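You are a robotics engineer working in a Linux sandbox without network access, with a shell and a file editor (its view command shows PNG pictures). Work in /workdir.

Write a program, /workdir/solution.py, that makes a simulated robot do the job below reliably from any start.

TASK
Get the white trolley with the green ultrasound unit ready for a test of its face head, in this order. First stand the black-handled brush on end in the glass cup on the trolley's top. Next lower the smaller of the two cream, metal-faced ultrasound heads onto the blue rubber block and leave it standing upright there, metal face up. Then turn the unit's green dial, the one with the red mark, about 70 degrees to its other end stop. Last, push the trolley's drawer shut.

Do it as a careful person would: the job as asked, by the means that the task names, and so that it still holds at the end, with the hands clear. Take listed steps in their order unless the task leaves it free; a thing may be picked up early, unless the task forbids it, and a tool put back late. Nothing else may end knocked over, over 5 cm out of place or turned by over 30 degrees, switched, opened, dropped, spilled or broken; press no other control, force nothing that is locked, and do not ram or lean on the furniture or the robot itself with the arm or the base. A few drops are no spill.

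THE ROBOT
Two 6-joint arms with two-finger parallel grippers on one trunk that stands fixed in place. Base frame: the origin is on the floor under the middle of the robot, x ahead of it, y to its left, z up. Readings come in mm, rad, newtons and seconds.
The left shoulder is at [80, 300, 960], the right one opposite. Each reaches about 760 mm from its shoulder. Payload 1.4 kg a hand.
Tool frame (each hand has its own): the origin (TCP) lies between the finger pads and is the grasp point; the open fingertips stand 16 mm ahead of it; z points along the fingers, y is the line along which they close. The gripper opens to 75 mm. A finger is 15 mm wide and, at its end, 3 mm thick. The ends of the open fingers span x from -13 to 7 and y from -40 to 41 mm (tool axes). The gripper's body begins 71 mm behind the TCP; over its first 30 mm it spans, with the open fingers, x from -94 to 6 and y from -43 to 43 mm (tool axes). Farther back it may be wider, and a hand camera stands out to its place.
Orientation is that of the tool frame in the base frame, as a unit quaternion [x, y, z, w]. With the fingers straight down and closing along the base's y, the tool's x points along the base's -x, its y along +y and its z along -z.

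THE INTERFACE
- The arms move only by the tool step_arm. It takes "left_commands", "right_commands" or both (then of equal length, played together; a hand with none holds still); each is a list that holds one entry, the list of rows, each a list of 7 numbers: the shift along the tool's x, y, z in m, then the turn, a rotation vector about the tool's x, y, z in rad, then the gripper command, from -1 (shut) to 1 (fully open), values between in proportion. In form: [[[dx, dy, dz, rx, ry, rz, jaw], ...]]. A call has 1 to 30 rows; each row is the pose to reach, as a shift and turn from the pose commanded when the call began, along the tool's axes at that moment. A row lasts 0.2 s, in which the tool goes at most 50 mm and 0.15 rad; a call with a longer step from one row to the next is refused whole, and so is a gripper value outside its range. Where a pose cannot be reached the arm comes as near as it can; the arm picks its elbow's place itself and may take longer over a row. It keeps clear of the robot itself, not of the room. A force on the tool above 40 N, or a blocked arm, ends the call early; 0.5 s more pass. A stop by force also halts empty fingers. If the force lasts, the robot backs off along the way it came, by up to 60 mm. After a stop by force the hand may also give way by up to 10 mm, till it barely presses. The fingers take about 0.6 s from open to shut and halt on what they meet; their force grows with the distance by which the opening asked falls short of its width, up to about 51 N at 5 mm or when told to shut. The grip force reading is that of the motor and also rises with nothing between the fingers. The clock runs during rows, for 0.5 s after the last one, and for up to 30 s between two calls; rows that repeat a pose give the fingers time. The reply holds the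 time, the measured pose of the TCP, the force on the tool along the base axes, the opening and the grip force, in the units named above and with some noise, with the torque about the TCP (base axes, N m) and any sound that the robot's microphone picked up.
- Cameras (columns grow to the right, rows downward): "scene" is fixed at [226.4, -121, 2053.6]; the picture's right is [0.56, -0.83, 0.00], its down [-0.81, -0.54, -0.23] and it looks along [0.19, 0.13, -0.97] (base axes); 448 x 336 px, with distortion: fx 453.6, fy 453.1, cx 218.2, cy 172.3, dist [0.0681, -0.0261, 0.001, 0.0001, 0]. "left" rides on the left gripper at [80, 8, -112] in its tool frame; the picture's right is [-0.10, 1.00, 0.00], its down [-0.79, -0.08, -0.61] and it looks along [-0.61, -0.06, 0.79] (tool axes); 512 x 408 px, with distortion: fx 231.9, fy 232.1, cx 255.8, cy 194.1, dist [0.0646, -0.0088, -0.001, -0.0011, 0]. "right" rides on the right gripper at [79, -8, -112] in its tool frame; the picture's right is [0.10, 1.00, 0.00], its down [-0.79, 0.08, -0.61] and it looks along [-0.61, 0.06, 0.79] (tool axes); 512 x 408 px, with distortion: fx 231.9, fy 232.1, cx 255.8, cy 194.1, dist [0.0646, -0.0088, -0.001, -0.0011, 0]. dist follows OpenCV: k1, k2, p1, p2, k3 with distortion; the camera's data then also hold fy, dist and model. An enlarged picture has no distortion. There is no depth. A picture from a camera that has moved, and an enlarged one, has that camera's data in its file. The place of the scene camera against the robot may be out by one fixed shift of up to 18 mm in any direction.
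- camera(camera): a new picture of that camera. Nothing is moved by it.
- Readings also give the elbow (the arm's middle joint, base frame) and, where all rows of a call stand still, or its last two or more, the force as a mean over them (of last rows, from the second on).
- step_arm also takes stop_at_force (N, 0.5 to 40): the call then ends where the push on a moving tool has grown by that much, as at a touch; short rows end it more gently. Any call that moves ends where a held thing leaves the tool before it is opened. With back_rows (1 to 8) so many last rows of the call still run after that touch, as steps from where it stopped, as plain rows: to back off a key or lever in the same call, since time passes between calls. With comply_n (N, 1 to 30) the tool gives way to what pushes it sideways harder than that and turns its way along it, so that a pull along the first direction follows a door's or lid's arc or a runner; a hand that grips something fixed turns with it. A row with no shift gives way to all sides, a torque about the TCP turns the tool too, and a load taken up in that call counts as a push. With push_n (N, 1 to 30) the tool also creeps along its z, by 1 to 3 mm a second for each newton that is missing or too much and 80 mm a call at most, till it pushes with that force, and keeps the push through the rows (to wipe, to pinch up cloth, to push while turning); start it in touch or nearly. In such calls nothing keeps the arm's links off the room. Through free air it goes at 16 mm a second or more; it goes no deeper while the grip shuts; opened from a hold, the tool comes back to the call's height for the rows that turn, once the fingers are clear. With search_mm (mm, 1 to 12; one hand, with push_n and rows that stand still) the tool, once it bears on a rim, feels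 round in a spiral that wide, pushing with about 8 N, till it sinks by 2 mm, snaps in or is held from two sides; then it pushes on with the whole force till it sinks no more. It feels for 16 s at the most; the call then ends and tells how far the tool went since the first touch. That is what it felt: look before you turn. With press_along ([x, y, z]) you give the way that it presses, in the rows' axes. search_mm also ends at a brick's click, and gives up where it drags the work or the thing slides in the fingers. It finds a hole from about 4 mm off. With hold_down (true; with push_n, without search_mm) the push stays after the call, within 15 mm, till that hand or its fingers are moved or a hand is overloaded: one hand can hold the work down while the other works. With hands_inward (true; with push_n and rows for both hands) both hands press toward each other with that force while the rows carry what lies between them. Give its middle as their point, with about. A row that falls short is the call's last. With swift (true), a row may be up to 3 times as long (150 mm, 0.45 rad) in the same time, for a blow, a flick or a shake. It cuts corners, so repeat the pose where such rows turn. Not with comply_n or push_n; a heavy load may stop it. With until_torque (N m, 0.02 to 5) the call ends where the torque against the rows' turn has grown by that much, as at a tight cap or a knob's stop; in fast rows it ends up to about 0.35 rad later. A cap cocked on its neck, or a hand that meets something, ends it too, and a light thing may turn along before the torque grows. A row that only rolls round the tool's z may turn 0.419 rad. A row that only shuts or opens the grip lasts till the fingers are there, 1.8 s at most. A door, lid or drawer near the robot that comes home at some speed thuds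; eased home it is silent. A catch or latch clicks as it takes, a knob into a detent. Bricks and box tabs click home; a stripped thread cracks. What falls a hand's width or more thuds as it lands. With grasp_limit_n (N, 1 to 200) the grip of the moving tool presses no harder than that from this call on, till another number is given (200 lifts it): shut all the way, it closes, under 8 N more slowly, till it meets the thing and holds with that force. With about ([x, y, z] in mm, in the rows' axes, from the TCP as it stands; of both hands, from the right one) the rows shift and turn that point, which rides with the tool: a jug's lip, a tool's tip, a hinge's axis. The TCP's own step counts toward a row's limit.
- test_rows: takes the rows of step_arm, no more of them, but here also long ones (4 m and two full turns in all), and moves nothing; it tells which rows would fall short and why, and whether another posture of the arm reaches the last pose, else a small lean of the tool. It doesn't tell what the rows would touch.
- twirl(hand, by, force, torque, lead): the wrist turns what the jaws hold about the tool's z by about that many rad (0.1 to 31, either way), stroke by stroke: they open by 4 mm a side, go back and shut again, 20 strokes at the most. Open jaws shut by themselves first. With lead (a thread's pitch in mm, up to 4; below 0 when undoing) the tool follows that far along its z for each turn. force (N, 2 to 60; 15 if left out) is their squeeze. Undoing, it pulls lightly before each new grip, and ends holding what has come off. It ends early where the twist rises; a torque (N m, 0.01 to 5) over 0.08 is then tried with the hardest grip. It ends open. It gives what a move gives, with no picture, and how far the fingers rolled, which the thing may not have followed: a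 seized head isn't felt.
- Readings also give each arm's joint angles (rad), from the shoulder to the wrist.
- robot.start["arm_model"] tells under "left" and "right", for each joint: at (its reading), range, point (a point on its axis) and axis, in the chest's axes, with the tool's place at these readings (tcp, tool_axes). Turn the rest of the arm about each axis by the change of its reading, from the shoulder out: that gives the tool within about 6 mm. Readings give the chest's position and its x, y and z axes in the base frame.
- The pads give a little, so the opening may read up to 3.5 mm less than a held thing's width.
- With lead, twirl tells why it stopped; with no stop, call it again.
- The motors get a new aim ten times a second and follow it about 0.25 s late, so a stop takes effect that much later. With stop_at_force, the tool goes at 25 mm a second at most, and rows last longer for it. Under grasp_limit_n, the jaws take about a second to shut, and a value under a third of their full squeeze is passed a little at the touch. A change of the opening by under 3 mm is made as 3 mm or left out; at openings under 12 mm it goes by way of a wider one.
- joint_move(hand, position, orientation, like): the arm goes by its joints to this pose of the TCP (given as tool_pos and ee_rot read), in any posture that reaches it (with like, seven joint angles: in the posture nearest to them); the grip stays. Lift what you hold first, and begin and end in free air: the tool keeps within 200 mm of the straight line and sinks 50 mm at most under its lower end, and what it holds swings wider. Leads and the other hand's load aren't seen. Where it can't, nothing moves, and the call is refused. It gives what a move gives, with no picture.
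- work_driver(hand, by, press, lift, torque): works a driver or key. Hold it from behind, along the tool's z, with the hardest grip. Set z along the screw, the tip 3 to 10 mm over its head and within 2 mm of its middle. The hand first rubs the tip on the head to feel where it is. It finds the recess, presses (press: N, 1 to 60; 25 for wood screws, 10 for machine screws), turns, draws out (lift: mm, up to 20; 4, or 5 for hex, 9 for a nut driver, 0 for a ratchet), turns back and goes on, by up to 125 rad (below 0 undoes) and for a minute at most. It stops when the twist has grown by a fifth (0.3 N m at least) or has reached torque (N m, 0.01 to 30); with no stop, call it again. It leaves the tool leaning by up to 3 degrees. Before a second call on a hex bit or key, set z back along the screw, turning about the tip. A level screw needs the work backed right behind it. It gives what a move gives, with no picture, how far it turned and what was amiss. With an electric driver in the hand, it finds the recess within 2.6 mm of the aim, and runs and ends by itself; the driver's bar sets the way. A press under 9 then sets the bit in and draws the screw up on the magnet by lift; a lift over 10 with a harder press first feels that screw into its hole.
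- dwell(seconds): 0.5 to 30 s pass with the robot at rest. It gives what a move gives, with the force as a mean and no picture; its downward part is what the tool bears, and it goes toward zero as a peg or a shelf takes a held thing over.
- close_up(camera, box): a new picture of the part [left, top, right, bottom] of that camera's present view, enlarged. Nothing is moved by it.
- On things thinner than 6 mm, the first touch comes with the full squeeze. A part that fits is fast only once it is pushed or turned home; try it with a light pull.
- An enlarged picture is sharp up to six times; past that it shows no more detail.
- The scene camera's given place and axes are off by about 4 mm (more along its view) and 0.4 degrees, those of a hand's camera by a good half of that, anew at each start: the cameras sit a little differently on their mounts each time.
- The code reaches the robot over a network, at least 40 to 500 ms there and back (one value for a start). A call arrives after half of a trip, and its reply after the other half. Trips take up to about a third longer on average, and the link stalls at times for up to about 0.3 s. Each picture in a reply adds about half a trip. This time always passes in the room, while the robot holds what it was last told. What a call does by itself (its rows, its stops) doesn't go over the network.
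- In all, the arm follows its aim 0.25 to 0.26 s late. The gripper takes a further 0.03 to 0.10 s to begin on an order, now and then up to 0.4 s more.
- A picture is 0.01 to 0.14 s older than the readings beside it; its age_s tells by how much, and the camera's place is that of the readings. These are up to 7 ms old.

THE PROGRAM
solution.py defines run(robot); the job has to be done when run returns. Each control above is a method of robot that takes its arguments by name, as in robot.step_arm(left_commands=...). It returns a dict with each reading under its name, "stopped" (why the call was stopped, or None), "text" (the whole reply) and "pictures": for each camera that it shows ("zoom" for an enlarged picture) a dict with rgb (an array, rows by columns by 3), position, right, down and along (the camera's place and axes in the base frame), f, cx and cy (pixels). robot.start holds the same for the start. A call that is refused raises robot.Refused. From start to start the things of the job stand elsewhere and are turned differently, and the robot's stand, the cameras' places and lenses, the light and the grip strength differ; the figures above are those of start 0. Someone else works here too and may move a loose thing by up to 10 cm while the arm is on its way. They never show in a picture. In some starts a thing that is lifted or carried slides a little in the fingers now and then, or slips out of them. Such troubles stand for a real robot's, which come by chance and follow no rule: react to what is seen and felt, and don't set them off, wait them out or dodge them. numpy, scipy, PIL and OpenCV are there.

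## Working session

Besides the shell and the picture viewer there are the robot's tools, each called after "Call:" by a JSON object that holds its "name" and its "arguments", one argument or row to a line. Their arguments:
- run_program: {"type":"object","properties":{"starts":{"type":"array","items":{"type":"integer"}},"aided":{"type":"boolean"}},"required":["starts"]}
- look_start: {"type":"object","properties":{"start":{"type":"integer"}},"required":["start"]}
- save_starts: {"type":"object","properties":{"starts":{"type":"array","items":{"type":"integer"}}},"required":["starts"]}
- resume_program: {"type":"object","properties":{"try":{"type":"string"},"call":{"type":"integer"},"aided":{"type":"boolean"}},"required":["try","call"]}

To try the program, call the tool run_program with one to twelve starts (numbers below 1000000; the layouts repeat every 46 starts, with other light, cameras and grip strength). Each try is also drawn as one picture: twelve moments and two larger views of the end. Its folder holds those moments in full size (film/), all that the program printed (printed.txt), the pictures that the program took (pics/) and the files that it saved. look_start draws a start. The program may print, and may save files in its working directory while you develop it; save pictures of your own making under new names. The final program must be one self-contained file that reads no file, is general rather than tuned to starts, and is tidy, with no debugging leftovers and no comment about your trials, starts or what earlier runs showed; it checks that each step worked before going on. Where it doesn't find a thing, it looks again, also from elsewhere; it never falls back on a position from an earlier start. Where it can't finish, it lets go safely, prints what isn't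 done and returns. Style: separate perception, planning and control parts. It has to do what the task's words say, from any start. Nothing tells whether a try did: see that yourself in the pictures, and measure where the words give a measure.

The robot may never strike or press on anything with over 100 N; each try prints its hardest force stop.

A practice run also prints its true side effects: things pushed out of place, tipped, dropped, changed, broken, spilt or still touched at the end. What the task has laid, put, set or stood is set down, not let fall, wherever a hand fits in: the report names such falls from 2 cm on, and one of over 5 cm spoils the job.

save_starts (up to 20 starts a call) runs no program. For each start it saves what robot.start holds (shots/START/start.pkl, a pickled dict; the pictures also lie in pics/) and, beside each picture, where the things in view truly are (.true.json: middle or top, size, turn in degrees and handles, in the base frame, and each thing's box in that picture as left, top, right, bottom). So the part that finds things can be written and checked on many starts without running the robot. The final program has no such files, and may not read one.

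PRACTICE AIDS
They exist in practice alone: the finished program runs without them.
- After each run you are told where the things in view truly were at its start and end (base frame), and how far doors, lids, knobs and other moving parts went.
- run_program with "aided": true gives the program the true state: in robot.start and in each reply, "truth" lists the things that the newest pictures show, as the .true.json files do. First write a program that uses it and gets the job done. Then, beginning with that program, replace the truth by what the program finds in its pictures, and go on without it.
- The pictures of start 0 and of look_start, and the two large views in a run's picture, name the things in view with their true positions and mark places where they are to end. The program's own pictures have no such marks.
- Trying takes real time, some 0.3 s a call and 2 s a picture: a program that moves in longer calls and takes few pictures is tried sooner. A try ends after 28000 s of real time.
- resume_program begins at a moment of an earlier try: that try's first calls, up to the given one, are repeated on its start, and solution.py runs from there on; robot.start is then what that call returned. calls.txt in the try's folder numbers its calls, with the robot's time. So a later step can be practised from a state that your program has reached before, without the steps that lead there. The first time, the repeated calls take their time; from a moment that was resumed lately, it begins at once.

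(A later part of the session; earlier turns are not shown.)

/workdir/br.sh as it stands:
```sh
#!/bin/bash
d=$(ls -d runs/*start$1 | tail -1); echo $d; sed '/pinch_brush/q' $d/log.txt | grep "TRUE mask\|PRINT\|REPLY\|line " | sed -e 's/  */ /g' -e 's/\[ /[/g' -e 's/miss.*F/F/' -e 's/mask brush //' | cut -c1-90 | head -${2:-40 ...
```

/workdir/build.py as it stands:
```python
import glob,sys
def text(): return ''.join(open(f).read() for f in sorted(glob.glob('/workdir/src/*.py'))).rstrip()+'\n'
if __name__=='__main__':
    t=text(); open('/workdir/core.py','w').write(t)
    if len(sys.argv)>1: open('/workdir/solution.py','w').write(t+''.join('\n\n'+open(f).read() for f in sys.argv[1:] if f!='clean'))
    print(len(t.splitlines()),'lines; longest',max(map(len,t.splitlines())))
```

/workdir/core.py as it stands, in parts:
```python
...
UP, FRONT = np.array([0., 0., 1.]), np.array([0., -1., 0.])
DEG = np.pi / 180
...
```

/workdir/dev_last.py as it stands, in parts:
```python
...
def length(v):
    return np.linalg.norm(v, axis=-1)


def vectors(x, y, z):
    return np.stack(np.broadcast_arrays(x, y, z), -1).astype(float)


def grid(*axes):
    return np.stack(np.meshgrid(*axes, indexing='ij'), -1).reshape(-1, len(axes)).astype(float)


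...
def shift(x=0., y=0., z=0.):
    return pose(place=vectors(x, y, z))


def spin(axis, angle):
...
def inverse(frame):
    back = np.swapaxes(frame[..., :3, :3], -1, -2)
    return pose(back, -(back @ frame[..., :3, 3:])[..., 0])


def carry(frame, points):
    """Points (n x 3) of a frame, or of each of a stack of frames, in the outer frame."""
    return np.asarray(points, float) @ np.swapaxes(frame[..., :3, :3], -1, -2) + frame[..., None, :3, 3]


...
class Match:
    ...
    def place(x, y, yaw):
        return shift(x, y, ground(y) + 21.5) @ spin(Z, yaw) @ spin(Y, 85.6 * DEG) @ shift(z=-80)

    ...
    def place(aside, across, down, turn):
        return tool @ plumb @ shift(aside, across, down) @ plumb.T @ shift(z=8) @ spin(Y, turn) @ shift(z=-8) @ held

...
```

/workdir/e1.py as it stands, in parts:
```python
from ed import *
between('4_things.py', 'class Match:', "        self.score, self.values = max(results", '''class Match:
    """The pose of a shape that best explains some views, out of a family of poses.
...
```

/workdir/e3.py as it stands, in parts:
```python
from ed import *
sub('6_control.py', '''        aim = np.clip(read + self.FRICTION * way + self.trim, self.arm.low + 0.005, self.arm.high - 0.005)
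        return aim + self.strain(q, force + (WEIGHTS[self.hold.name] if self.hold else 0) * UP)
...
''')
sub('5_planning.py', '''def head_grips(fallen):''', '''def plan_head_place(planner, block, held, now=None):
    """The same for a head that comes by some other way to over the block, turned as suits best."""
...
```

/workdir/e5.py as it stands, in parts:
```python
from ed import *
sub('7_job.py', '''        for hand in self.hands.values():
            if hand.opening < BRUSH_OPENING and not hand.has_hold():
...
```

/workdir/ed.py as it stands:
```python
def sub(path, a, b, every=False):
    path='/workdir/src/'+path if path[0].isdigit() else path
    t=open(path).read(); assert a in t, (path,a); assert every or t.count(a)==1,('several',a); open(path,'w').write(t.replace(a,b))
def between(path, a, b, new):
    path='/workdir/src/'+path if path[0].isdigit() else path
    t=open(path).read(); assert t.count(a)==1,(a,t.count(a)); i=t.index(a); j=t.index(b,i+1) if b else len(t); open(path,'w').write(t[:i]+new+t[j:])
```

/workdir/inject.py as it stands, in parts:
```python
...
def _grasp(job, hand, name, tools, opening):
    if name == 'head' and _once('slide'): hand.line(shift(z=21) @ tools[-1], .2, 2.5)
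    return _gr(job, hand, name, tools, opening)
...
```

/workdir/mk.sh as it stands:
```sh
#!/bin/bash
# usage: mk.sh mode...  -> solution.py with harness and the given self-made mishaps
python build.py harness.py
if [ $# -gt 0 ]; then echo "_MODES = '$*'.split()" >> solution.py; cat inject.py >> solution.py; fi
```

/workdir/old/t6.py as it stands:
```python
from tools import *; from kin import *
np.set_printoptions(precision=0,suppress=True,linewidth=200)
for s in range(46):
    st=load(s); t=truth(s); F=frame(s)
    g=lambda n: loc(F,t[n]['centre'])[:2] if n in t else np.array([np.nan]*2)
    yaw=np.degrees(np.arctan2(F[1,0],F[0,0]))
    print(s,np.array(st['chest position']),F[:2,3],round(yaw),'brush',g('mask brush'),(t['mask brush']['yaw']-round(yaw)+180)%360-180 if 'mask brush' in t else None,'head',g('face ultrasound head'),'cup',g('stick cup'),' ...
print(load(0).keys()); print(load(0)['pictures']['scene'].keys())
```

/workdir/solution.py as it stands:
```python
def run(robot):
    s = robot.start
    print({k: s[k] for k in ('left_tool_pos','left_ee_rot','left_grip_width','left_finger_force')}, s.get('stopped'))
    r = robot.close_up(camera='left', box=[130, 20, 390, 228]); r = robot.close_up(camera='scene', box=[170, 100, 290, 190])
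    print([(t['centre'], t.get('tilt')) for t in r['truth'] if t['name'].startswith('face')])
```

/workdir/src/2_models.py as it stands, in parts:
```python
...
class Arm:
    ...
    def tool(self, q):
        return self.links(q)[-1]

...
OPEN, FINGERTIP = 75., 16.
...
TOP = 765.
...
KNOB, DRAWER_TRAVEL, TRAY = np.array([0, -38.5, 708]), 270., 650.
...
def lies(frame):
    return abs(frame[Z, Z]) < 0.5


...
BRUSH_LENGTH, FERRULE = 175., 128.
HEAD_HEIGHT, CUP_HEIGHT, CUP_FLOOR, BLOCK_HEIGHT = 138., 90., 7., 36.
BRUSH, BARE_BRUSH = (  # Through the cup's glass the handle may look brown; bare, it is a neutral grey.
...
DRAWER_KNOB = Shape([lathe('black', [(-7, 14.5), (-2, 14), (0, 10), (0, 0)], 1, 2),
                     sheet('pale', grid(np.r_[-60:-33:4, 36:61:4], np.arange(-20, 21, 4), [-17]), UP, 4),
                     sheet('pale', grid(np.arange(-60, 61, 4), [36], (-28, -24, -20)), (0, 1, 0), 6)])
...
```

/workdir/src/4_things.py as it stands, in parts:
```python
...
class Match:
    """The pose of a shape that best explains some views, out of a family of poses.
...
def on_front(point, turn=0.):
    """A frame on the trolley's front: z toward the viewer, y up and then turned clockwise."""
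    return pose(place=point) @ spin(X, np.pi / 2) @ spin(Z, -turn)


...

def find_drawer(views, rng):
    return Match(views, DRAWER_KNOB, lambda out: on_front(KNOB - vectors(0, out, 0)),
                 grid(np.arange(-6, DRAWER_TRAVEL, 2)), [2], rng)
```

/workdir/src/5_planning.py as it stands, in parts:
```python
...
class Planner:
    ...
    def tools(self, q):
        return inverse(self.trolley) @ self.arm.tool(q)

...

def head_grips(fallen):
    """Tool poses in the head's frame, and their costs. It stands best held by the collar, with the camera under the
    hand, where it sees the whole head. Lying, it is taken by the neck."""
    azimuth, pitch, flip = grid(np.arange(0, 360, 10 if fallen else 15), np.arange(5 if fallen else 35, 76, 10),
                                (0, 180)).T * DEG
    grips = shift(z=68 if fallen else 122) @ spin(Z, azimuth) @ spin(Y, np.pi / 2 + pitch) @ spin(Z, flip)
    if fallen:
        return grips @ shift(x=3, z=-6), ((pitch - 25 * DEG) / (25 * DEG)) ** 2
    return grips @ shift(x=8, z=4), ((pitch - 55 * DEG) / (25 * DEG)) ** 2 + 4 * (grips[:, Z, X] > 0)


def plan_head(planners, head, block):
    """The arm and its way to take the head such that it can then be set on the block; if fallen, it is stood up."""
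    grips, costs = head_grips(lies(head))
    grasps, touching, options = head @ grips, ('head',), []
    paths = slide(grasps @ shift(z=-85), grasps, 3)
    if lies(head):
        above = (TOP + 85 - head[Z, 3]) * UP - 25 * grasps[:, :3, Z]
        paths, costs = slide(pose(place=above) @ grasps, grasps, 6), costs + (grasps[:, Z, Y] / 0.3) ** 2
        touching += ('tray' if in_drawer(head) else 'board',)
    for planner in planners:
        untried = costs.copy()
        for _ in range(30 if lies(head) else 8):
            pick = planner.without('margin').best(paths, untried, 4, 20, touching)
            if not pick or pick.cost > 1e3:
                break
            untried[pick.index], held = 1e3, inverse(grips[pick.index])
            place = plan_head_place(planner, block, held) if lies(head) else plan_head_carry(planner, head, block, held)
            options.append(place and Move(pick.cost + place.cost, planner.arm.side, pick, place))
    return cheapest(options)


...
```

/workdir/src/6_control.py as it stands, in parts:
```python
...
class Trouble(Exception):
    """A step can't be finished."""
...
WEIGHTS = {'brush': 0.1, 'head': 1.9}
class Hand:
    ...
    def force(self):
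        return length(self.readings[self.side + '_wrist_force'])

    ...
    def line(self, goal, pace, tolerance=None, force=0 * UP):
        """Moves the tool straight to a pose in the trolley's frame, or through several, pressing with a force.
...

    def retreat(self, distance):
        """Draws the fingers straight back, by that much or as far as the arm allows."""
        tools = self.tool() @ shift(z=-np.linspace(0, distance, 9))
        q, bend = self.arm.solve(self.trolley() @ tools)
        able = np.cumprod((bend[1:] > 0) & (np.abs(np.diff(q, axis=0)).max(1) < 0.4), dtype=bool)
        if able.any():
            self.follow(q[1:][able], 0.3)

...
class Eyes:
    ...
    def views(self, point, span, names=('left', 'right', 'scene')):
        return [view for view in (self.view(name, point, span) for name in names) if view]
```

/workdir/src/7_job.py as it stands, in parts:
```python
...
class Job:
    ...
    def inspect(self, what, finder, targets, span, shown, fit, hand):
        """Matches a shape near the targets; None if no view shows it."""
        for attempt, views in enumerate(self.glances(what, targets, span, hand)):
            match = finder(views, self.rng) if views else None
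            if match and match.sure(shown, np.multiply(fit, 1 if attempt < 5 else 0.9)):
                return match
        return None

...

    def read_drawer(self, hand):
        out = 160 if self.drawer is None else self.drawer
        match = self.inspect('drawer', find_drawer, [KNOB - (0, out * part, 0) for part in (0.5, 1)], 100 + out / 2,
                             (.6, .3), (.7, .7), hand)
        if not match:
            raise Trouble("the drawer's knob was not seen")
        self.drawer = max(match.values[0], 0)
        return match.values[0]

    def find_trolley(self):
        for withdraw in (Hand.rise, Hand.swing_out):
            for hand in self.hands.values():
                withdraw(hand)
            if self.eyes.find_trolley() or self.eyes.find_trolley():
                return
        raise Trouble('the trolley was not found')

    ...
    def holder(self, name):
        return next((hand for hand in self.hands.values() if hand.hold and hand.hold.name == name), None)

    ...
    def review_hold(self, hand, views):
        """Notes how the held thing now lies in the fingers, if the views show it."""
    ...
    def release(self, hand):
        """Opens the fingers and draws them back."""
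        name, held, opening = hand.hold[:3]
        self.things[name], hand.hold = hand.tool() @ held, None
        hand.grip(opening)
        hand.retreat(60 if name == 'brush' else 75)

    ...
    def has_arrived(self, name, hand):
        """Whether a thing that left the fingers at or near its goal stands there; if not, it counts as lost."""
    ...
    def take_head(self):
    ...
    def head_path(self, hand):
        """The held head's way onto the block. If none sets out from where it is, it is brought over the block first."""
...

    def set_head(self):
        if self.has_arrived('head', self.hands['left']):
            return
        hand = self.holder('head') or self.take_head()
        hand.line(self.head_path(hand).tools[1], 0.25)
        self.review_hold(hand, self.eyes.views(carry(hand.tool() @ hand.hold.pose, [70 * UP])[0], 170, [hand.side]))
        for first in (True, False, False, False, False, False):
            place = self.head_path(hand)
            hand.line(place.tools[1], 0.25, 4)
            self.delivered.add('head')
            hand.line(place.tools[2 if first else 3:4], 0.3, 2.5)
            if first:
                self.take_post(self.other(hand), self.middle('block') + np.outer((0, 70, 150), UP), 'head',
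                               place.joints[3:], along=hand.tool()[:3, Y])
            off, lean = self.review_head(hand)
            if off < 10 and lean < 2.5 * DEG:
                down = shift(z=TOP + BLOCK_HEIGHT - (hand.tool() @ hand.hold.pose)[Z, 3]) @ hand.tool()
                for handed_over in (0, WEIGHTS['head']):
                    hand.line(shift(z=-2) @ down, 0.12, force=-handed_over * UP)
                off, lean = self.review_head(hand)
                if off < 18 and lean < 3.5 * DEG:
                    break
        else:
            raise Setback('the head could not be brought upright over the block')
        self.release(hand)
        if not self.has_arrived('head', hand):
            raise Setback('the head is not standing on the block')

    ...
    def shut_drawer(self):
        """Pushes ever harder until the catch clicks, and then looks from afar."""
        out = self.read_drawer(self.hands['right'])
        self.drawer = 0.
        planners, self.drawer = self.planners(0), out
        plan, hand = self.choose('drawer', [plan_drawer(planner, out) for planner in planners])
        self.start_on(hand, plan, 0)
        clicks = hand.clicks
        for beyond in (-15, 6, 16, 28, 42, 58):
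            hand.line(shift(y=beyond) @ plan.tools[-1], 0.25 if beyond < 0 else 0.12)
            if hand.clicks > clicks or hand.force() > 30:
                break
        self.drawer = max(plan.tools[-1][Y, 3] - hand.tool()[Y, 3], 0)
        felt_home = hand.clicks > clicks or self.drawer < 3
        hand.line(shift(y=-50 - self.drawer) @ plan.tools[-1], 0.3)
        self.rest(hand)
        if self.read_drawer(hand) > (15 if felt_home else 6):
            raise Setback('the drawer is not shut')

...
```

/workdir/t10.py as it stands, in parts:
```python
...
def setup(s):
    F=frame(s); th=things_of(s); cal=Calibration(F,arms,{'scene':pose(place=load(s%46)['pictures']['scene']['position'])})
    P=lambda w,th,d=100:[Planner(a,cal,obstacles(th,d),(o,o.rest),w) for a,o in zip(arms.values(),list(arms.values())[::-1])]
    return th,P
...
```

```bash
cd /workdir && python - <<'EOF'
from ed import *
sub('4_things.py','''def find_drawer(views, rng):
    return Match(views, DRAWER_KNOB, lambda out: on_front(KNOB - vectors(0, out, 0)),
                 grid(np.arange(-6, DRAWER_TRAVEL, 2)), [2], rng)
''','''def find_drawer(views, rng, near=None):
    """The knob along its way, or only within a short stretch of where it is expected."""
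    outs = np.arange(-6, DRAWER_TRAVEL, 2)
    outs = outs if near is None else outs[np.argsort(np.abs(outs - near))[:20]]
    return Match(views, DRAWER_KNOB, lambda out: on_front(KNOB - vectors(0, out, 0)), grid(outs), [2], rng)
''')
between('7_job.py','    def read_drawer(self, hand):','    def find_trolley(self):','''    def read_drawer(self, hand):
        """How far the drawer is out. Dark things below it can pass for its knob, so its known place is tried first."""
        for near in dict.fromkeys((self.drawer, None)):
            out = 160 if near is None else near
            match = self.inspect('drawer', lambda views, rng: find_drawer(views, rng, near),
                                 KNOB + np.outer((out / 2, out), FRONT), 100 + out / 2, (.6, .3), (.7, .7), hand)
            if match:
                self.drawer = max(match.values[0], 0)
                return match.values[0]
        raise Trouble("the drawer's knob was not seen")

''')
sub('7_job.py','''        out = self.read_drawer(self.hands['right'])
        self.drawer = 0.
''','''        out = self.read_drawer(self.hands['right'])
        if out < 6:
            return
        self.drawer = 0.
''')
sub('7_job.py','''            hand.line(shift(y=beyond) @ plan.tools[-1], 0.25 if beyond < 0 else 0.12)
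            if hand.clicks > clicks or hand.force() > 30:
                break
        self.drawer = max(plan.tools[-1][Y, 3] - hand.tool()[Y, 3], 0)
''','''            hand.line(shift(y=beyond) @ plan.tools[-1], 0.25 if beyond < 0 else 0.12)
            self.drawer = max(plan.tools[-1][Y, 3] - hand.tool()[Y, 3], 0)
            if hand.clicks > clicks or hand.force() > 30:
                break
''')
between('5_planning.py','def head_grips(fallen):','def plan_head(planners','''def head_grips(fallen):
    """Tool poses in the head's frame, and their costs. It stands best held by the collar, well inside the fingers,
    with the camera under the hand, where it sees the whole head. Lying, it is taken by the neck."""
    azimuth, pitch, flip = grid(np.arange(0, 360, 10 if fallen else 15), np.arange(5 if fallen else 35, 76, 10),
                                (0, 180)).T * DEG
    grips = shift(z=NECK if fallen else COLLAR) @ spin(Z, azimuth) @ spin(Y, np.pi / 2 + pitch) @ spin(Z, flip)
    if fallen:
        return grips @ shift(x=3, z=-6), ((pitch - 25 * DEG) / (25 * DEG)) ** 2
    costs = ((pitch - 55 * DEG) / (25 * DEG)) ** 2 + 4 * (grips[:, Z, X] > 0)
    return np.r_[grips @ shift(x=12, z=11), grips @ shift(x=8, z=4)], np.r_[costs, costs + 2]


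def hangs_by_tips(held):
    """Whether the head's collar has slid to the end or the edge of the fingers."""
    x, _, z = carry(held, [COLLAR * UP])[0]
    return z > FINGERTIP - 5 or x > 5


''')
sub('2_models.py','HEAD_HEIGHT, CUP_HEIGHT, CUP_FLOOR, BLOCK_HEIGHT = 138., 90., 7., 36.','HEAD_HEIGHT, COLLAR, NECK = 138., 122., 68.\nCUP_HEIGHT, CUP_FLOOR, BLOCK_HEIGHT = 90., 7., 36.')
sub('5_planning.py','range(30 if lies(head) else 8)','range(30 if lies(head) else 14)')
between('7_job.py','    def set_head(self):','        for first in (True, False','''    def head_lean(self, hand):
        """Looks at the held head with that hand's own camera; returns how much it leans."""
        self.review_hold(hand, self.eyes.views(carry(hand.tool() @ hand.hold.pose, [NECK * UP])[0], 170, [hand.side]))
        return np.arccos(min((hand.tool() @ hand.hold.pose)[Z, Z], 1))

    def lift_head(self):
        """Takes the head and lifts it. If it has then slid to the fingertips, it is stood back and taken afresh."""
        for last in (False, False, True):
            hand = self.holder('head') or self.take_head()
            hand.line(self.head_path(hand).tools[1], 0.25)
            self.head_lean(hand)
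            stood = hand.hold.pick_path[-1] @ hand.hold.first_pose
            if last or lies(stood) or not hangs_by_tips(hand.hold.pose):
                return hand
            down = stood @ inverse(hand.hold.pose)
            if length((down - hand.tool())[:2, 3]) > 35:
                return hand
            hand.line(shift(z=12) @ down, 0.2, 2.5)
            hand.set_down(down)
            if self.head_lean(hand) < 3.5 * DEG:
                self.release(hand)

    def set_head(self):
        if self.has_arrived('head', self.hands['left']):
            return
        hand = self.lift_head()
''')
sub('7_job.py','''                down = shift(z=TOP + BLOCK_HEIGHT - (hand.tool() @ hand.hold.pose)[Z, 3]) @ hand.tool()
                for handed_over in (0, WEIGHTS['head']):
                    hand.line(shift(z=-2) @ down, 0.12, force=-handed_over * UP)
''','''                hand.set_down(shift(z=TOP + BLOCK_HEIGHT - (hand.tool() @ hand.hold.pose)[Z, 3]) @ hand.tool())
''')
sub('6_control.py','''    def retreat(self, distance):''','''    def set_down(self, goal):
        """Lowers the held thing onto what is to bear it, and then hands its weight over."""
        for handed_over in (0, WEIGHTS[self.hold.name]):
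            self.line(shift(z=-2) @ goal, 0.12, force=-handed_over * UP)

    def retreat(self, distance):''')
EOF
sed -i "s/hand.line(shift(z=21) @ tools\[-1\], .2, 2.5)/hand.line(shift(z=29) @ tools[-1], .2, 2.5)/" inject.py
./mk.sh slide; cat t10.py | head -30
```

```text
2248 lines; longest 120
from t6 import *
import core
def setup(s):
    F=frame(s); th=things_of(s); cal=Calibration(F,arms,{'scene':pose(place=load(s%46)['pictures']['scene']['position'])})
    P=lambda w,th,d=100:[Planner(a,cal,obstacles(th,d),(o,o.rest),w) for a,o in zip(arms.values(),list(arms.values())[::-1])]
    return th,P
if __name__=='__main__':
  for s in map(int,sys.argv[1:]):
    th,P=setup(s)
    for p in P(28,th):
      for bd in (0,1):
        for flip in (0,np.pi):
          for grip in (95,108,125):
            row=''
            for tilt in range(-30,61,10):
                lean=np.arange(-50,51,5)*DEG
                axis = th['brush'] @ brush_end(bd) @ shift(z=grip)
                axis = facing(axis[:3, 3], axis[:3, Z], -UP) @ spin(Z, lean)
                hand = spin(Y, np.pi / 2 + tilt*DEG) @ spin(Z, flip) @ shift(x=1, z=-FINGERTIP)
                lowest = carry(axis @ hand, grid((-8, 6), (-8, 8), [FINGERTIP]))[..., Z].min(1)
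                grasps = axis @ shift(x=(lowest - axis[:, Z, 3] + 5) / np.cos(lean)) @ hand
                q,sp=p.joints(grasps); ok=sp>0
                if ok.any(): ok&=p.clearance(q,('board','brush','drawer'))>4
                if ok.any():
                    k=np.where(ok)[0][np.abs(lean[ok]).argmin()]
                    pl=plan_brush_place(p,th['cup'],inverse(grasps[k])@th['brush'],bd)
                    row+=' %d:L%d%s'%(tilt,round(lean[k]/DEG),'/P%.0f'%pl.clearance if pl else '')
            if row: print(s,p.arm.side,'bd',bd,'flip',int(flip>0),'grip',grip,row)
```

```bash
cd /workdir && cat > t82.py <<'EOF'
from t10 import *
from multiprocessing import Pool
def f(s):
    try: th,P=setup(s)
    except Exception as e: return '%d:-'%s
    th.pop('brush',None)
    m=plan_head(P(70,th),th['head'],th['block'])
    return '%d:none'%s if not m else '%d:%s%s c%.1f/%.0f/%.0f'%(s,m.side[0],'D' if m.pick.index<240 else 's',m.cost,m.pick.clearance,m.place.clearance)
with Pool(4) as p: print(' '.join(p.map(f,range(46))))
EOF
python t82.py
```

```text
0:lD c0.2/17/19 1:lD c0.2/17/19 2:lD c0.2/17/20 3:lD c0.3/17/21 4:lD c0.2/17/19 5:lD c0.2/17/19 6:lD c0.2/17/19 7:lD c0.2/17/19 8:lD c0.2/17/20 9:rD c0.8/17/19 10:lD c0.2/17/19 11:lD c0.2/17/20 12:lD c0.2/17/19 13:rD c0.6/17/16 14:lD c0.2/17/19 15:lD c0.1/17/23 16:lD c0.2/17/19 17:lD c0.2/17/19 18:lD c0.2/17/20 19:lD c3.0/10/10 20:rD c1.1/15/13 21:lD c0.3/17/22 22:lD c0.2/17/19 23:lD c0.2/17/19 24:lD c0.2/17/19 25:lD c0.2/17/19 26:lD c1.0/16/16 27:lD c0.2/17/19 28:rD c0.9/17/17 29:lD c0.2/17/17 30:lD c0.2/17/19 31:lD c0.2/17/20 32:lD c0.2/17/19 33:lD c0.2/17/19 34:lD c0.2/17/19 35:lD c0.2/17/19 36:rD c0.6/17/16 37:lD c0.2/17/19 38:rD c1.2/16/11 39:rD c1.1/16/11 40:lD c0.2/17/19 41:lD c0.2/17/19 42:lD c0.1/17/21 43:lD c0.6/17/17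 44:rD c1.0/16/16 45:lD c0.6/17/17
```

Call:
{"name": "run_program", "arguments": {
  "starts": [2040,2041,2045,2043,2044,2032],
  "aided": true
}}

```text
start 2040: the program ran to its end; ended at 354 s after 178 calls; force stops 0; side effects: none; picture: runs/056_start2040/film.png
truly, at the start (base frame, mm): mask brush middle [647.0, 325.0, 770.0], turned 0.0 degrees; stick cup middle [351.0, 517.0, 810.0], turned 151.0 degrees; face ultrasound head middle [410.0, 325.0, 834.0], turned -90.0 degrees; test block middle [370.0, 410.0, 783.0], turned -90.0 degrees; ultrasound unit head dial middle [770.0, 364.0, 853.0], turned to 0.0 degrees (shut 0.0, open 70.0); white trolley drawer middle [600.0, 314.0, 671.0], slid to 100.0 (shut 0.0, open 270.0); ultrasound unit power button middle [505.0, 373.0, 857.0], slid to -0.0 (shut 0.0, open 2.0); eye shield middle [431.0, 306.0, 654.0], turned 4.0 degrees; eye shield middle [429.0, 374.0, 654.0], turned -4.0 degrees; lip wands box middle [365.0, 610.0, 796.0], turned 0.0 degrees; ultrasound unit start button middle [645.0, 373.0, 857.0], slid to -0.0 (shut 0.0, open 2.0); gel pad sachet middle [584.0, 309.0, 651.0], turned -1.0 degrees; gel pad sachet middle [585.0, 444.0, 651.0], turned -1.0 degrees; body ultrasound head middle [485.0, 560.0, 1106.0], turned -90.0 degrees; ultrasound unit middle [645.0, 505.0, 979.0], turned 0.0 degrees; skin prep bottle middle [355.0, 425.0, 481.0], turned -42.0 degrees
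truly, at the end (base frame, mm): mask brush middle [337.0, 528.0, 847.0], turned -39.0 degrees; stick cup middle [351.0, 517.0, 810.0], turned 151.0 degrees; face ultrasound head middle [371.0, 411.0, 870.0], turned -91.0 degrees; test block middle [370.0, 410.0, 783.0], turned -90.0 degrees; ultrasound unit head dial middle [770.0, 364.0, 853.0], turned to 70.0 degrees (shut 0.0, open 70.0); white trolley drawer middle [600.0, 414.0, 671.0], slid to -0.0 (shut 0.0, open 270.0); body ultrasound head middle [485.0, 560.0, 1106.0], turned -90.0 degrees; ultrasound unit power button middle [505.0, 373.0, 857.0], slid to -0.0 (shut 0.0, open 2.0); lip wands box middle [365.0, 610.0, 796.0], turned 0.0 degrees; ultrasound unit middle [645.0, 505.0, 979.0], turned 0.0 degrees; ultrasound unit start button middle [645.0, 373.0, 857.0], slid to -0.0 (shut 0.0, open 2.0); eye shield middle [431.0, 416.0, 654.0], turned 4.0 degrees; eye shield middle [429.0, 484.0, 654.0], turned -4.0 degrees
truly, parts that move: ultrasound unit head dial turns from 0 (shut) to 70 (open) degrees: 0 at the start, 0 to 70 on the way, 70 at the end; white trolley drawer slides from 0 (shut) to 270 (open) mm: 100 at the start, -0 to 100 on the way, -0 at the end; ultrasound unit power button slides from 0 (shut) to 2 (open) mm: -0 at the start, -0 to -0 on the way, -0 at the end; ultrasound unit start button slides from 0 (shut) to 2 (open) mm: -0 at the start, -0 to -0 on the way, -0 at the end
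Setback: the left arm was stopped: stopped in row 7 (left hand): the held thing left the tool; the commanded pose is now the measured one
The job is done.
calls 178 pics 77 594s

start 2041: the program ran to its end; ended at 273 s after 142 calls; force stops 0; side effects: none; picture: runs/056_start2041/film.png
truly, at the start (base frame, mm): mask brush middle [543.0, -81.0, 770.0], turned 126.0 degrees; stick cup middle [491.0, 238.0, 810.0], turned -27.0 degrees; face ultrasound head middle [378.0, 81.0, 834.0], turned -135.0 degrees; test block middle [410.0, 170.0, 783.0], turned -135.0 degrees; ultrasound unit head dial middle [660.0, -146.0, 853.0], turned to 0.0 degrees (shut 0.0, open 70.0); white trolley drawer middle [505.0, -61.0, 671.0], slid to 100.0 (shut 0.0, open 270.0); lip wands box middle [548.0, 315.0, 796.0], turned -45.0 degrees; eye shield middle [426.0, 103.0, 654.0], turned -49.0 degrees; ultrasound unit start button middle [578.0, -51.0, 857.0], slid to -0.0 (shut 0.0, open 2.0); body ultrasound head middle [598.0, 194.0, 1106.0], turned -135.0 degrees; gel pad sachet middle [556.0, -120.0, 651.0], turned -42.0 degrees; eye shield middle [379.0, 53.0, 654.0], turned -41.0 degrees; gel pad sachet middle [624.0, -188.0, 651.0], turned -42.0 degrees; gel pad sachet middle [489.0, -53.0, 651.0], turned -46.0 degrees; ultrasound unit middle [672.0, 42.0, 979.0], turned -45.0 degrees; gel pad sachet middle [586.0, 41.0, 651.0], turned -46.0 degrees
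truly, at the end (base frame, mm): mask brush middle [508.0, 249.0, 849.0], turned 38.0 degrees; stick cup middle [492.0, 238.0, 810.0], turned -27.0 degrees; face ultrasound head middle [411.0, 174.0, 870.0], turned -150.0 degrees; test block middle [410.0, 170.0, 783.0], turned -135.0 degrees; ultrasound unit head dial middle [660.0, -146.0, 853.0], turned to 70.0 degrees (shut 0.0, open 70.0); white trolley drawer middle [576.0, 10.0, 671.0], slid to 0.0 (shut 0.0, open 270.0); lip wands box middle [548.0, 315.0, 796.0], turned -45.0 degrees
truly, parts that move: ultrasound unit head dial turns from 0 (shut) to 70 (open) degrees: 0 at the start, 0 to 70 on the way, 70 at the end; white trolley drawer slides from 0 (shut) to 270 (open) mm: 100 at the start, 0 to 100 on the way, 0 at the end; ultrasound unit start button slides from 0 (shut) to 2 (open) mm: -0 at the start, -0 to -0 on the way, -0 at the end; ultrasound unit power button slides from 0 (shut) to 2 (open) mm: -0 at the start, -0 to -0 on the way, -0 at the end
The job is done.
calls 142 pics 69 481s

start 2045: the program ran to its end; ended at 342 s after 142 calls; force stops 0; side effects: none; picture: runs/056_start2045/film.png
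truly, at the start (base frame, mm): mask brush middle [599.0, -144.0, 770.0], turned 132.0 degrees; stick cup middle [499.0, 252.0, 810.0], turned -132.0 degrees; face ultrasound head middle [382.0, 69.0, 834.0], turned 134.0 degrees; test block middle [423.0, 180.0, 783.0], turned 42.0 degrees; ultrasound unit head dial middle [660.0, -146.0, 853.0], turned to 0.0 degrees (shut 0.0, open 70.0); white trolley drawer middle [505.0, -61.0, 671.0], slid to 100.0 (shut 0.0, open 270.0); lip wands box middle [548.0, 315.0, 796.0], turned -45.0 degrees; ultrasound unit power button middle [479.0, 48.0, 857.0], slid to -0.0 (shut 0.0, open 2.0); eye shield middle [426.0, 103.0, 654.0], turned -49.0 degrees; ultrasound unit start button middle [578.0, -51.0, 857.0], slid to -0.0 (shut 0.0, open 2.0); ultrasound unit cord middle [687.0, 326.0, 763.0]; body ultrasound head middle [598.0, 194.0, 1106.0], turned -135.0 degrees; gel pad sachet middle [556.0, -120.0, 651.0], turned -42.0 degrees; eye shield middle [379.0, 53.0, 654.0], turned -41.0 degrees; gel pad sachet middle [624.0, -188.0, 651.0], turned -42.0 degrees; gel pad sachet middle [489.0, -53.0, 651.0], turned -46.0 degrees
truly, at the end (base frame, mm): mask brush middle [505.0, 272.0, 853.0], turned 74.0 degrees; stick cup middle [499.0, 252.0, 810.0], turned -133.0 degrees; face ultrasound head middle [423.0, 182.0, 870.0], turned 135.0 degrees; test block middle [423.0, 180.0, 783.0], turned 42.0 degrees; ultrasound unit head dial middle [660.0, -146.0, 853.0], turned to 70.0 degrees (shut 0.0, open 70.0); white trolley drawer middle [576.0, 10.0, 671.0], slid to 0.0 (shut 0.0, open 270.0); lip wands box middle [548.0, 315.0, 796.0], turned -45.0 degrees; body ultrasound head middle [598.0, 194.0, 1106.0], turned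 -135.0 degrees
truly, parts that move: ultrasound unit head dial turns from 0 (shut) to 70 (open) degrees: 0 at the start, 0 to 70 on the way, 70 at the end; white trolley drawer slides from 0 (shut) to 270 (open) mm: 100 at the start, 0 to 100 on the way, 0 at the end; ultrasound unit power button slides from 0 (shut) to 2 (open) mm: -0 at the start, -0 to -0 on the way, -0 at the end; ultrasound unit start button slides from 0 (shut) to 2 (open) mm: -0 at the start, -0 to -0 on the way, -0 at the end
The job is done.
calls 142 pics 69 564s

start 2043: the program ran to its end; ended at 286 s after 132 calls; force stops 0; side effects: none; picture: runs/056_start2043/film.png
truly, at the start (base frame, mm): mask brush middle [697.0, 275.0, 770.0], turned 0.0 degrees; stick cup middle [410.0, 465.0, 810.0], turned -90.0 degrees; face ultrasound head middle [542.0, 278.0, 834.0], turned 23.0 degrees; test block middle [420.0, 360.0, 783.0], turned -90.0 degrees; ultrasound unit head dial middle [820.0, 314.0, 853.0], turned to 0.0 degrees (shut 0.0, open 70.0); white trolley drawer middle [650.0, 264.0, 671.0], slid to 100.0 (shut 0.0, open 270.0); ultrasound unit power button middle [555.0, 323.0, 857.0], slid to -0.0 (shut 0.0, open 2.0); eye shield middle [479.0, 324.0, 654.0], turned -4.0 degrees; lip wands box middle [415.0, 560.0, 796.0], turned 0.0 degrees; eye shield middle [481.0, 256.0, 654.0], turned 4.0 degrees; ultrasound unit start button middle [695.0, 323.0, 857.0], slid to -0.0 (shut 0.0, open 2.0); body ultrasound head middle [535.0, 510.0, 1106.0], turned -90.0 degrees; gel pad sachet middle [634.0, 259.0, 651.0], turned -1.0 degrees; gel pad sachet middle [635.0, 394.0, 651.0], turned -1.0 degrees; ultrasound unit middle [695.0, 455.0, 979.0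], turned 0.0 degrees; skin prep bottle middle [405.0, 375.0, 481.0], turned -42.0 degrees
truly, at the end (base frame, mm): mask brush middle [398.0, 478.0, 848.0], turned -52.0 degrees; stick cup middle [410.0, 465.0, 810.0], turned -90.0 degrees; face ultrasound head middle [421.0, 359.0, 870.0], turned 23.0 degrees; test block middle [420.0, 360.0, 783.0], turned -90.0 degrees; ultrasound unit head dial middle [820.0, 314.0, 853.0], turned to 68.9 degrees (shut 0.0, open 70.0); white trolley drawer middle [650.0, 364.0, 671.0], slid to -0.0 (shut 0.0, open 270.0); body ultrasound head middle [535.0, 510.0, 1106.0], turned -90.0 degrees; lip wands box middle [415.0, 560.0, 796.0], turned 0.0 degrees; ultrasound unit power button middle [555.0, 323.0, 857.0], slid to -0.0 (shut 0.0, open 2.0)
truly, parts that move: ultrasound unit head dial turns from 0 (shut) to 70 (open) degrees: 0 at the start, 0 to 68.9 on the way, 68.9 at the end; white trolley drawer slides from 0 (shut) to 270 (open) mm: 100 at the start, -0 to 100 on the way, -0 at the end; ultrasound unit power button slides from 0 (shut) to 2 (open) mm: -0 at the start, -0 to -0 on the way, -0 at the end; ultrasound unit start button slides from 0 (shut) to 2 (open) mm: -0 at the start, -0 to -0 on the way, -0 at the end
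Setback: the left arm was stopped: stopped in row 6 (left hand): the held thing left the tool; the commanded pose is now the measured one
The job is done.
calls 132 pics 62 514s

start 2044: the program ran to its end; ended at 307 s after 156 calls; force stops 0; side effects: none; picture: runs/056_start2044/film.png
truly, at the start (base frame, mm): mask brush middle [586.0, -198.0, 770.0], turned 147.0 degrees; stick cup middle [477.0, 180.0, 810.0], turned -135.0 degrees; face ultrasound head middle [426.0, -23.0, 834.0], turned 128.0 degrees; test block middle [410.0, 99.0, 783.0], turned -135.0 degrees; ultrasound unit head dial middle [660.0, -217.0, 853.0], turned to 0.0 degrees (shut 0.0, open 70.0); white trolley drawer middle [505.0, -131.0, 671.0], slid to 100.0 (shut 0.0, open 270.0); lip wands box middle [548.0, 244.0, 796.0], turned -45.0 degrees; ultrasound unit start button middle [578.0, -122.0, 857.0], slid to -0.0 (shut 0.0, open 2.0); ultrasound unit power button middle [479.0, -23.0, 857.0], slid to -0.0 (shut 0.0, open 2.0); gel pad sachet middle [556.0, -191.0, 651.0], turned -42.0 degrees; gel pad sachet middle [489.0, -124.0, 651.0], turned -46.0 degrees; ultrasound unit cord middle [687.0, 255.0, 763.0]; gel pad sachet middle [624.0, -259.0, 651.0], turned -42.0 degrees; eye shield middle [426.0, 32.0, 654.0], turned -49.0 degrees; body ultrasound head middle [598.0, 124.0, 1106.0], turned -135.0 degrees; eye shield middle [379.0, -18.0, 654.0], turned -41.0 degrees
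truly, at the end (base frame, mm): mask brush middle [472.0, 198.0, 850.0], turned 105.0 degrees; stick cup middle [477.0, 180.0, 810.0], turned -135.0 degrees; face ultrasound head middle [407.0, 96.0, 870.0], turned 102.0 degrees; test block middle [410.0, 99.0, 783.0], turned -135.0 degrees; ultrasound unit head dial middle [660.0, -217.0, 853.0], turned to 69.5 degrees (shut 0.0, open 70.0); white trolley drawer middle [576.0, -61.0, 671.0], slid to 0.0 (shut 0.0, open 270.0); lip wands box middle [548.0, 244.0, 796.0], turned -45.0 degrees
truly, parts that move: ultrasound unit head dial turns from 0 (shut) to 70 (open) degrees: 0 at the start, 0 to 70 on the way, 69.5 at the end; white trolley drawer slides from 0 (shut) to 270 (open) mm: 100 at the start, 0 to 100 on the way, 0 at the end; ultrasound unit start button slides from 0 (shut) to 2 (open) mm: -0 at the start, -0 to -0 on the way, -0 at the end; ultrasound unit power button slides from 0 (shut) to 2 (open) mm: -0 at the start, -0 to -0 on the way, -0 at the end
The job is done.
calls 156 pics 78 546s

start 2032: the program ran to its end; ended at 335 s after 148 calls; force stops 0; side effects: none; picture: runs/056_start2032/film.png
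truly, at the start (base frame, mm): mask brush middle [546.0, -157.0, 770.0], turned -45.0 degrees; stick cup middle [495.0, 167.0, 810.0], turned -83.0 degrees; face ultrasound head middle [378.0, 11.0, 834.0], turned -135.0 degrees; test block middle [410.0, 99.0, 783.0], turned -135.0 degrees; white trolley drawer middle [505.0, -131.0, 671.0], slid to 100.0 (shut 0.0, open 270.0); lip wands box middle [548.0, 244.0, 796.0], turned -45.0 degrees; ultrasound unit start button middle [578.0, -122.0, 857.0], slid to -0.0 (shut 0.0, open 2.0); gel pad sachet middle [556.0, -191.0, 651.0], turned -42.0 degrees; gel pad sachet middle [489.0, -124.0, 651.0], turned -46.0 degrees; ultrasound unit cord middle [687.0, 255.0, 763.0]; gel pad sachet middle [624.0, -259.0, 651.0], turned -42.0 degrees; eye shield middle [426.0, 32.0, 654.0], turned -49.0 degrees; body ultrasound head middle [598.0, 124.0, 1106.0], turned -135.0 degrees; eye shield middle [379.0, -18.0, 654.0], turned -41.0 degrees; ultrasound unit middle [672.0, -28.0, 979.0], turned -45.0 degrees; gel pad sachet middle [653.0, -98.0, 651.0], turned -44.0 degrees
truly, at the end (base frame, mm): mask brush middle [511.0, 178.0, 849.0], turned 30.0 degrees; stick cup middle [495.0, 167.0, 810.0], turned -83.0 degrees; face ultrasound head middle [406.0, 101.0, 870.0], turned -154.0 degrees; test block middle [410.0, 99.0, 783.0], turned -135.0 degrees; white trolley drawer middle [576.0, -61.0, 671.0], slid to 0.0 (shut 0.0, open 270.0); lip wands box middle [548.0, 244.0, 796.0], turned -45.0 degrees; body ultrasound head middle [598.0, 124.0, 1106.0], turned -135.0 degrees
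truly, parts that move: white trolley drawer slides from 0 (shut) to 270 (open) mm: 100 at the start, 0 to 100 on the way, 0 at the end; ultrasound unit start button slides from 0 (shut) to 2 (open) mm: -0 at the start, -0 to -0 on the way, -0 at the end; ultrasound unit head dial turns from 0 (shut) to 70 (open) degrees: 0 at the start, 0 to 70 on the way, 69.6 at the end; ultrasound unit power button slides from 0 (shut) to 2 (open) mm: -0 at the start, -0 to -0 on the way, -0 at the end
The job is done.
calls 148 pics 73 567s
```

```bash
cd /workdir && for s in 2040 2043 2044; do echo == $s; sed -n '/INJECT/,/plan_dial/p' runs/056_start$s/log.txt | grep "INJECT\|TRUE face\|find_held\|REPLY\|grip \|review_h" | sed -e 's/  */ /g' -e 's/\[ /[/g' -e 's/face ultrasound head //' -e 's/ s\[.*//' -e 's/ F\[.*//' | cut -c1-75 | head -28; done; for s in 2041 2045 2032; do sed -n '/INJECT/,/plan_dial/p' runs/056_start$s/log.txt | grep -o "find_held Match(v\[[^]]*\]\|grip ([^)]*)\|review_head.*lean [0-9.]*" | sed 's/find_held Match(v//' | tr '\n' ' '; echo; done; grep find_drawer runs/056_start2041/log.txt | cut -c1-90; ./br.sh 2045 12
```

```text
== 2040
[71] INJECT slide
[73] TRUE ((-190, 10, 834), -90, 1)
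[73] grip (0, 35) left at [-192. 9. 902.3] w48.9
[74] REPLY stopped in row 7 (left hand): the held thing left the tool; the 
[74] TRUE ((-185, 7, 834), -91, 0)
[75] grip (39.7,) left at [-183.7 9.4 941.1] w39.3
[80] grip (70.0,) left at [-209.9 -3.5 981.6] w70.2
[88] TRUE ((-184, 6, 834), -91, 1)
[88] grip (0, 35) left at [-183.5 7.5 871.7] w47.8
[89] TRUE ((-183, 7, 898), -92, 1)
[90] find_held Match(v[0.7, -0.21, 1.57, 0.01] z829
[90] review_hold n1 est [-181.8 8.3 897.5] err [1.2 1.3 -0.5] 
[91] TRUE ((-181, 9, 901), -92, 2)
[92] TRUE ((-230, 95, 903), -92, 1)
[93] TRUE ((-231, 95, 900), -91, 1)
[97] find_held Match(v[1.52, 0.96, -0.22, -0.0] z830
[97] review_hold n2 est [-231.5 95.9 898.5] err [-0.5 0.9 -1.5] 
[97] review_head off 1.6 lean 0.6 5.5s
[98] TRUE ((-229, 96, 870), -91, 1)
[101] find_held Match(v[0.13, -0.61, -0.3, 0.01] z800
[101] review_hold n2 est [-230. 96.3 869. ] err [-1. 0.3 -1. ] 
[101] review_head off 1.9 lean 0.4 4.1s
[102] grip (70.0,) left at [-229.2 96.3 906.2] w69.7
[103] TRUE ((-229, 97, 870), -91, 0)
== 2043
[58] INJECT slide
[61] grip (0, 35) left at [-105.5 18.9 901.7] w45.6
[62] REPLY stopped in row 6 (left hand): the held thing left the tool; the 
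[62] TRUE ((-108, 16, 834), 22, 0)
[67] grip (70.0,) left at [-123.8 -16.4 975.6] w70.3
[74] TRUE ((-109, 17, 834), 22, 1)
[74] grip (0, 35) left at [-106.5 20.4 870.2] w47.6
[75] TRUE ((-108, 18, 896), 22, 0)
[76] find_held Match(v[0.4, -0.4, 0.78, 0.03] z826
[76] review_hold n1 est [-107. 18.9 895.3] err [1. 0.9 -0.7] 
[77] TRUE ((-107, 18, 897), 22, 2)
[78] TRUE ((-229, 95, 900), 23, 2)
[82] find_held Match(v[1.5, -0.32, -0.7, -0.02] z830
[82] review_hold n2 est [-228.1 94.6 898.7] err [0.9 -0.4 -1.3] 
[82] review_head off 5.5 lean 1.4 5.6s
[83] TRUE ((-228, 96, 872), 23, 2)
[84] TRUE ((-229, 96, 870), 23, 2)
[86] find_held Match(v[0.43, 0.7, -0.43, -0.01] z800
[86] review_hold n2 est [-228.6 95.4 869.3] err [0.4 -0.6 -0.7] 
[86] review_head off 6.1 lean 2.0 4.0s
[87] TRUE ((-229, 95, 870), 23, 0)
[87] grip (70.0,) left at [-227.7 98.2 905.7] w69.7
== 2044
[63] INJECT slide
[65] TRUE ((-133, 21, 834), 173, 1)
[65] grip (0, 35) right at [-131. 19.4 898.6] w48.8
[66] TRUE ((-133, 23, 869), 177, 1)
[67] find_held Match(v[0.54, 1.63, 28.19, 0.0] z800
[67] review_hold n1 est [-132.7 22.1 868.9] err [0.3 -0.9 -0.1] 
[68] TRUE ((-130, 24, 850), 177, 2)
[69] TRUE ((-130, 20, 845), 177, 1)
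[70] TRUE ((-134, 23, 834), 177, 1)
[71] TRUE ((-133, 24, 834), 177, 1)
[72] find_held Match(v[-0.64, 0.37, 0.58, 0.0] z765
[72] review_hold n1 est [-133. 24.1 833.5] err [-0. 0.1 -0.5] 
[73] TRUE ((-134, 25, 834), 177, 1)
[73] grip (70.0,) right at [-131.8 22.8 899.6] w70.2
[74] TRUE ((-132, 25, 834), 177, 0)
[79] grip (70.0,) right at [-144.4 -30. 948.2] w70.2
[85] TRUE ((-137, 27, 834), 177, 3)
[85] grip (0, 35) right at [-136.9 25.9 871.8] w47.8
[86] TRUE ((-136, 23, 896), 177, 3)
[87] find_held Match(v[-1.07, -1.04, 1.13, 0.0] z826
[87] review_hold n1 est [-134.6 23.3 895. ] err [1.4 0.3 -1. ] 
[88] TRUE ((-134, 23, 899), 177, 4)
[89] TRUE ((-230, 94, 902), 147, 3)
[90] TRUE ((-231, 94, 900), 147, 3)
[94] find_held Match(v[0.58, -1.29, 0.2, 0.02] z829
[94] review_hold n2 est [-229.5 94.2 898. ] err [1.5 0.2 -2. ] 
[94] review_head off 2.0 lean 0.8 5.9s
[95] TRUE ((-232, 95, 871), 147, 3)
grip (0, 35) [-0.54, -0.15, 32.87, 0.01] [-1.96, 0.16, -0.67, 0.01] grip (70.0,) grip (70.0,) grip (0, 35) [0.65, 0.3, 2.42, 0.01] [-0.17, 0.06, -0.57, -0.01] review_head off 3.4 lean 0.6 [0.23, -0.01, -0.32, 0.01] review_head off 4.4 lean 0.6 grip (70.0,) 
grip (0, 35) [1.58, 0.68, 30.8, 0.01] [-0.49, 0.23, 0.03, 0.03] grip (70.0,) grip (70.0,) grip (0, 35) [0.62, 0.84, -1.12, 0.0] [1.94, -0.04, 0.3, 0.0] review_head off 2.5 lean 0.1 [-0.15, -0.59, 0.16, 0.02] review_head off 2.6 lean 0.3 grip (70.0,) 
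grip (0, 35) [-0.02, -0.75, 30.04, -0.01] [-1.18, 0.65, -0.2, -0.01] grip (70.0,) grip (70.0,) grip (0, 35) [-0.45, 2.43, 20.59, 0.02] [4.97, 0.09, -1.49, 0.0] review_head off 4.0 lean 0.3 [-0.52, -0.56, -0.01, 0.01] review_head off 3.9 lean 0.4 grip (70.0,) 
[23] find_drawer Match(v[105.07] z708 s[99 99] f[56 99] e191) 
[27] find_drawer Match(v[101.44] z708 s[99 99] f[87 99] e739) 
[121] find_drawer Match(v[125.13] z708 s[99 99] f[ 0 99] e37) 
[125] find_drawer Match(v[101.77] z708 s[99 99] f[89 99] e930) 
[134] find_drawer Match(v[3.34] z708 s[99 99] f[84 99] e481) 
runs/056_start2045
[0] TRUE ((125, 8, 770), 177, 0)
[34] line right at [90.4 1.9 801.5] F[0.5 1. 0.8] 4.2s
[36] line right at [91.7 7.1 785.2] F[-5.9 -3.2 1. ] 4.1s
[37] TRUE ((125, 8, 770), 176, 0)
[38] line right at [91.9 7.5 782. ] F[3.9 0.4 5.5] 3.5s
[39] TRUE ((125, 8, 772), 177, 20)
[40] TRUE ((122, -9, 837), 177, 19)
[40] line right at [88.8 -10. 847.5] F[0. 1.1 -2.4] 6.2s
```

```bash
cd /workdir && cat >> inject.py <<'EOF'
if 'brushonly' in _MODES:
    Job.set_head = Job.turn_dial = Job.shut_drawer = Job.last_look = lambda j: None
if 'along45' in _MODES:
    _st = staleness
    def staleness(spots, tried): return _st(spots, tried) + 20 * (spots[:, X] > 220) * (not tried)
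EOF
./mk.sh brushonly along45; ls -d runs/*start2033 runs/*start1003 runs/047_start183 runs/047_start174; for d in runs/*start2033 runs/*start1003; do echo $d $(head -1 $d/calls.txt) $(grep -c . $d/calls.txt); done; grep -m1 "Setback" runs/047_start183/log.txt runs/047_start174/log.txt; grep -m3 -i "resum\|repeat" runs/04[0-6]*/calls.txt | head
```

```text
2248 lines; longest 120
runs/033_start1003
runs/035_start2033
runs/038_start2033
runs/039_start2033
runs/040_start2033
runs/041_start2033
runs/042_start2033
runs/043_start2033
runs/044_start2033
runs/045_start2033
runs/046_start1003
runs/047_start174
runs/047_start183
runs/035_start2033 1 2.2 s step_arm 56
runs/038_start2033 1 2.2 s step_arm 56
runs/039_start2033 1 2.2 s step_arm 60
runs/040_start2033 1 2.2 s step_arm 158
runs/041_start2033 1 2.2 s step_arm 106
runs/042_start2033 1 2.2 s step_arm 352
runs/043_start2033 1 2.2 s step_arm 91
runs/044_start2033 1 2.2 s step_arm 133
runs/045_start2033 1 2.2 s step_arm 246
runs/033_start1003 1 2.2 s step_arm 57
runs/046_start1003 1 2.2 s step_arm 246
runs/047_start183/log.txt:[38] PRINT Setback: the brush is not where it was
runs/047_start174/log.txt:[36] PRINT Setback: the brush is not where it was
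```

Call:
{"name": "resume_program", "arguments": {
  "try": "048_start2045",
  "call": 38,
  "aided": true
}}

```text
start 2045: the program ran to its end; ended at 378 s after 95 calls; force stops 0; side effects: none; picture: runs/057_start2045/film.png
truly, at the start (base frame, mm): mask brush middle [599.0, -144.0, 770.0], turned 132.0 degrees; stick cup middle [499.0, 252.0, 810.0], turned -132.0 degrees; face ultrasound head middle [382.0, 69.0, 834.0], turned 134.0 degrees; test block middle [423.0, 180.0, 783.0], turned 42.0 degrees; ultrasound unit head dial middle [660.0, -146.0, 853.0], turned to 0.0 degrees (shut 0.0, open 70.0); white trolley drawer middle [505.0, -61.0, 671.0], slid to 100.0 (shut 0.0, open 270.0); lip wands box middle [548.0, 315.0, 796.0], turned -45.0 degrees; ultrasound unit power button middle [479.0, 48.0, 857.0], slid to -0.0 (shut 0.0, open 2.0); eye shield middle [426.0, 103.0, 654.0], turned -49.0 degrees; ultrasound unit start button middle [578.0, -51.0, 857.0], slid to -0.0 (shut 0.0, open 2.0); ultrasound unit cord middle [687.0, 326.0, 763.0]; body ultrasound head middle [598.0, 194.0, 1106.0], turned -135.0 degrees; gel pad sachet middle [556.0, -120.0, 651.0], turned -42.0 degrees; eye shield middle [379.0, 53.0, 654.0], turned -41.0 degrees; gel pad sachet middle [624.0, -188.0, 651.0], turned -42.0 degrees; gel pad sachet middle [489.0, -53.0, 651.0], turned -46.0 degrees
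truly, at the end (base frame, mm): mask brush middle [514.0, 264.0, 850.0], turned 43.0 degrees; stick cup middle [499.0, 252.0, 810.0], turned -133.0 degrees; face ultrasound head middle [382.0, 69.0, 834.0], turned 134.0 degrees; test block middle [423.0, 180.0, 783.0], turned 42.0 degrees; ultrasound unit head dial middle [660.0, -146.0, 853.0], turned to 0.0 degrees (shut 0.0, open 70.0); white trolley drawer middle [505.0, -61.0, 671.0], slid to 100.0 (shut 0.0, open 270.0); lip wands box middle [548.0, 315.0, 796.0], turned -45.0 degrees; body ultrasound head middle [598.0, 194.0, 1106.0], turned -135.0 degrees
truly, parts that move: ultrasound unit head dial turns from 0 (shut) to 70 (open) degrees: 0 at the start, 0 to 0 on the way, 0 at the end; white trolley drawer slides from 0 (shut) to 270 (open) mm: 100 at the start, 100 to 100 on the way, 100 at the end; ultrasound unit power button slides from 0 (shut) to 2 (open) mm: -0 at the start, -0 to -0 on the way, -0 at the end; ultrasound unit start button slides from 0 (shut) to 2 (open) mm: -0 at the start, -0 to -0 on the way, -0 at the end
The job is done.
calls 92 pics 44 456s
```

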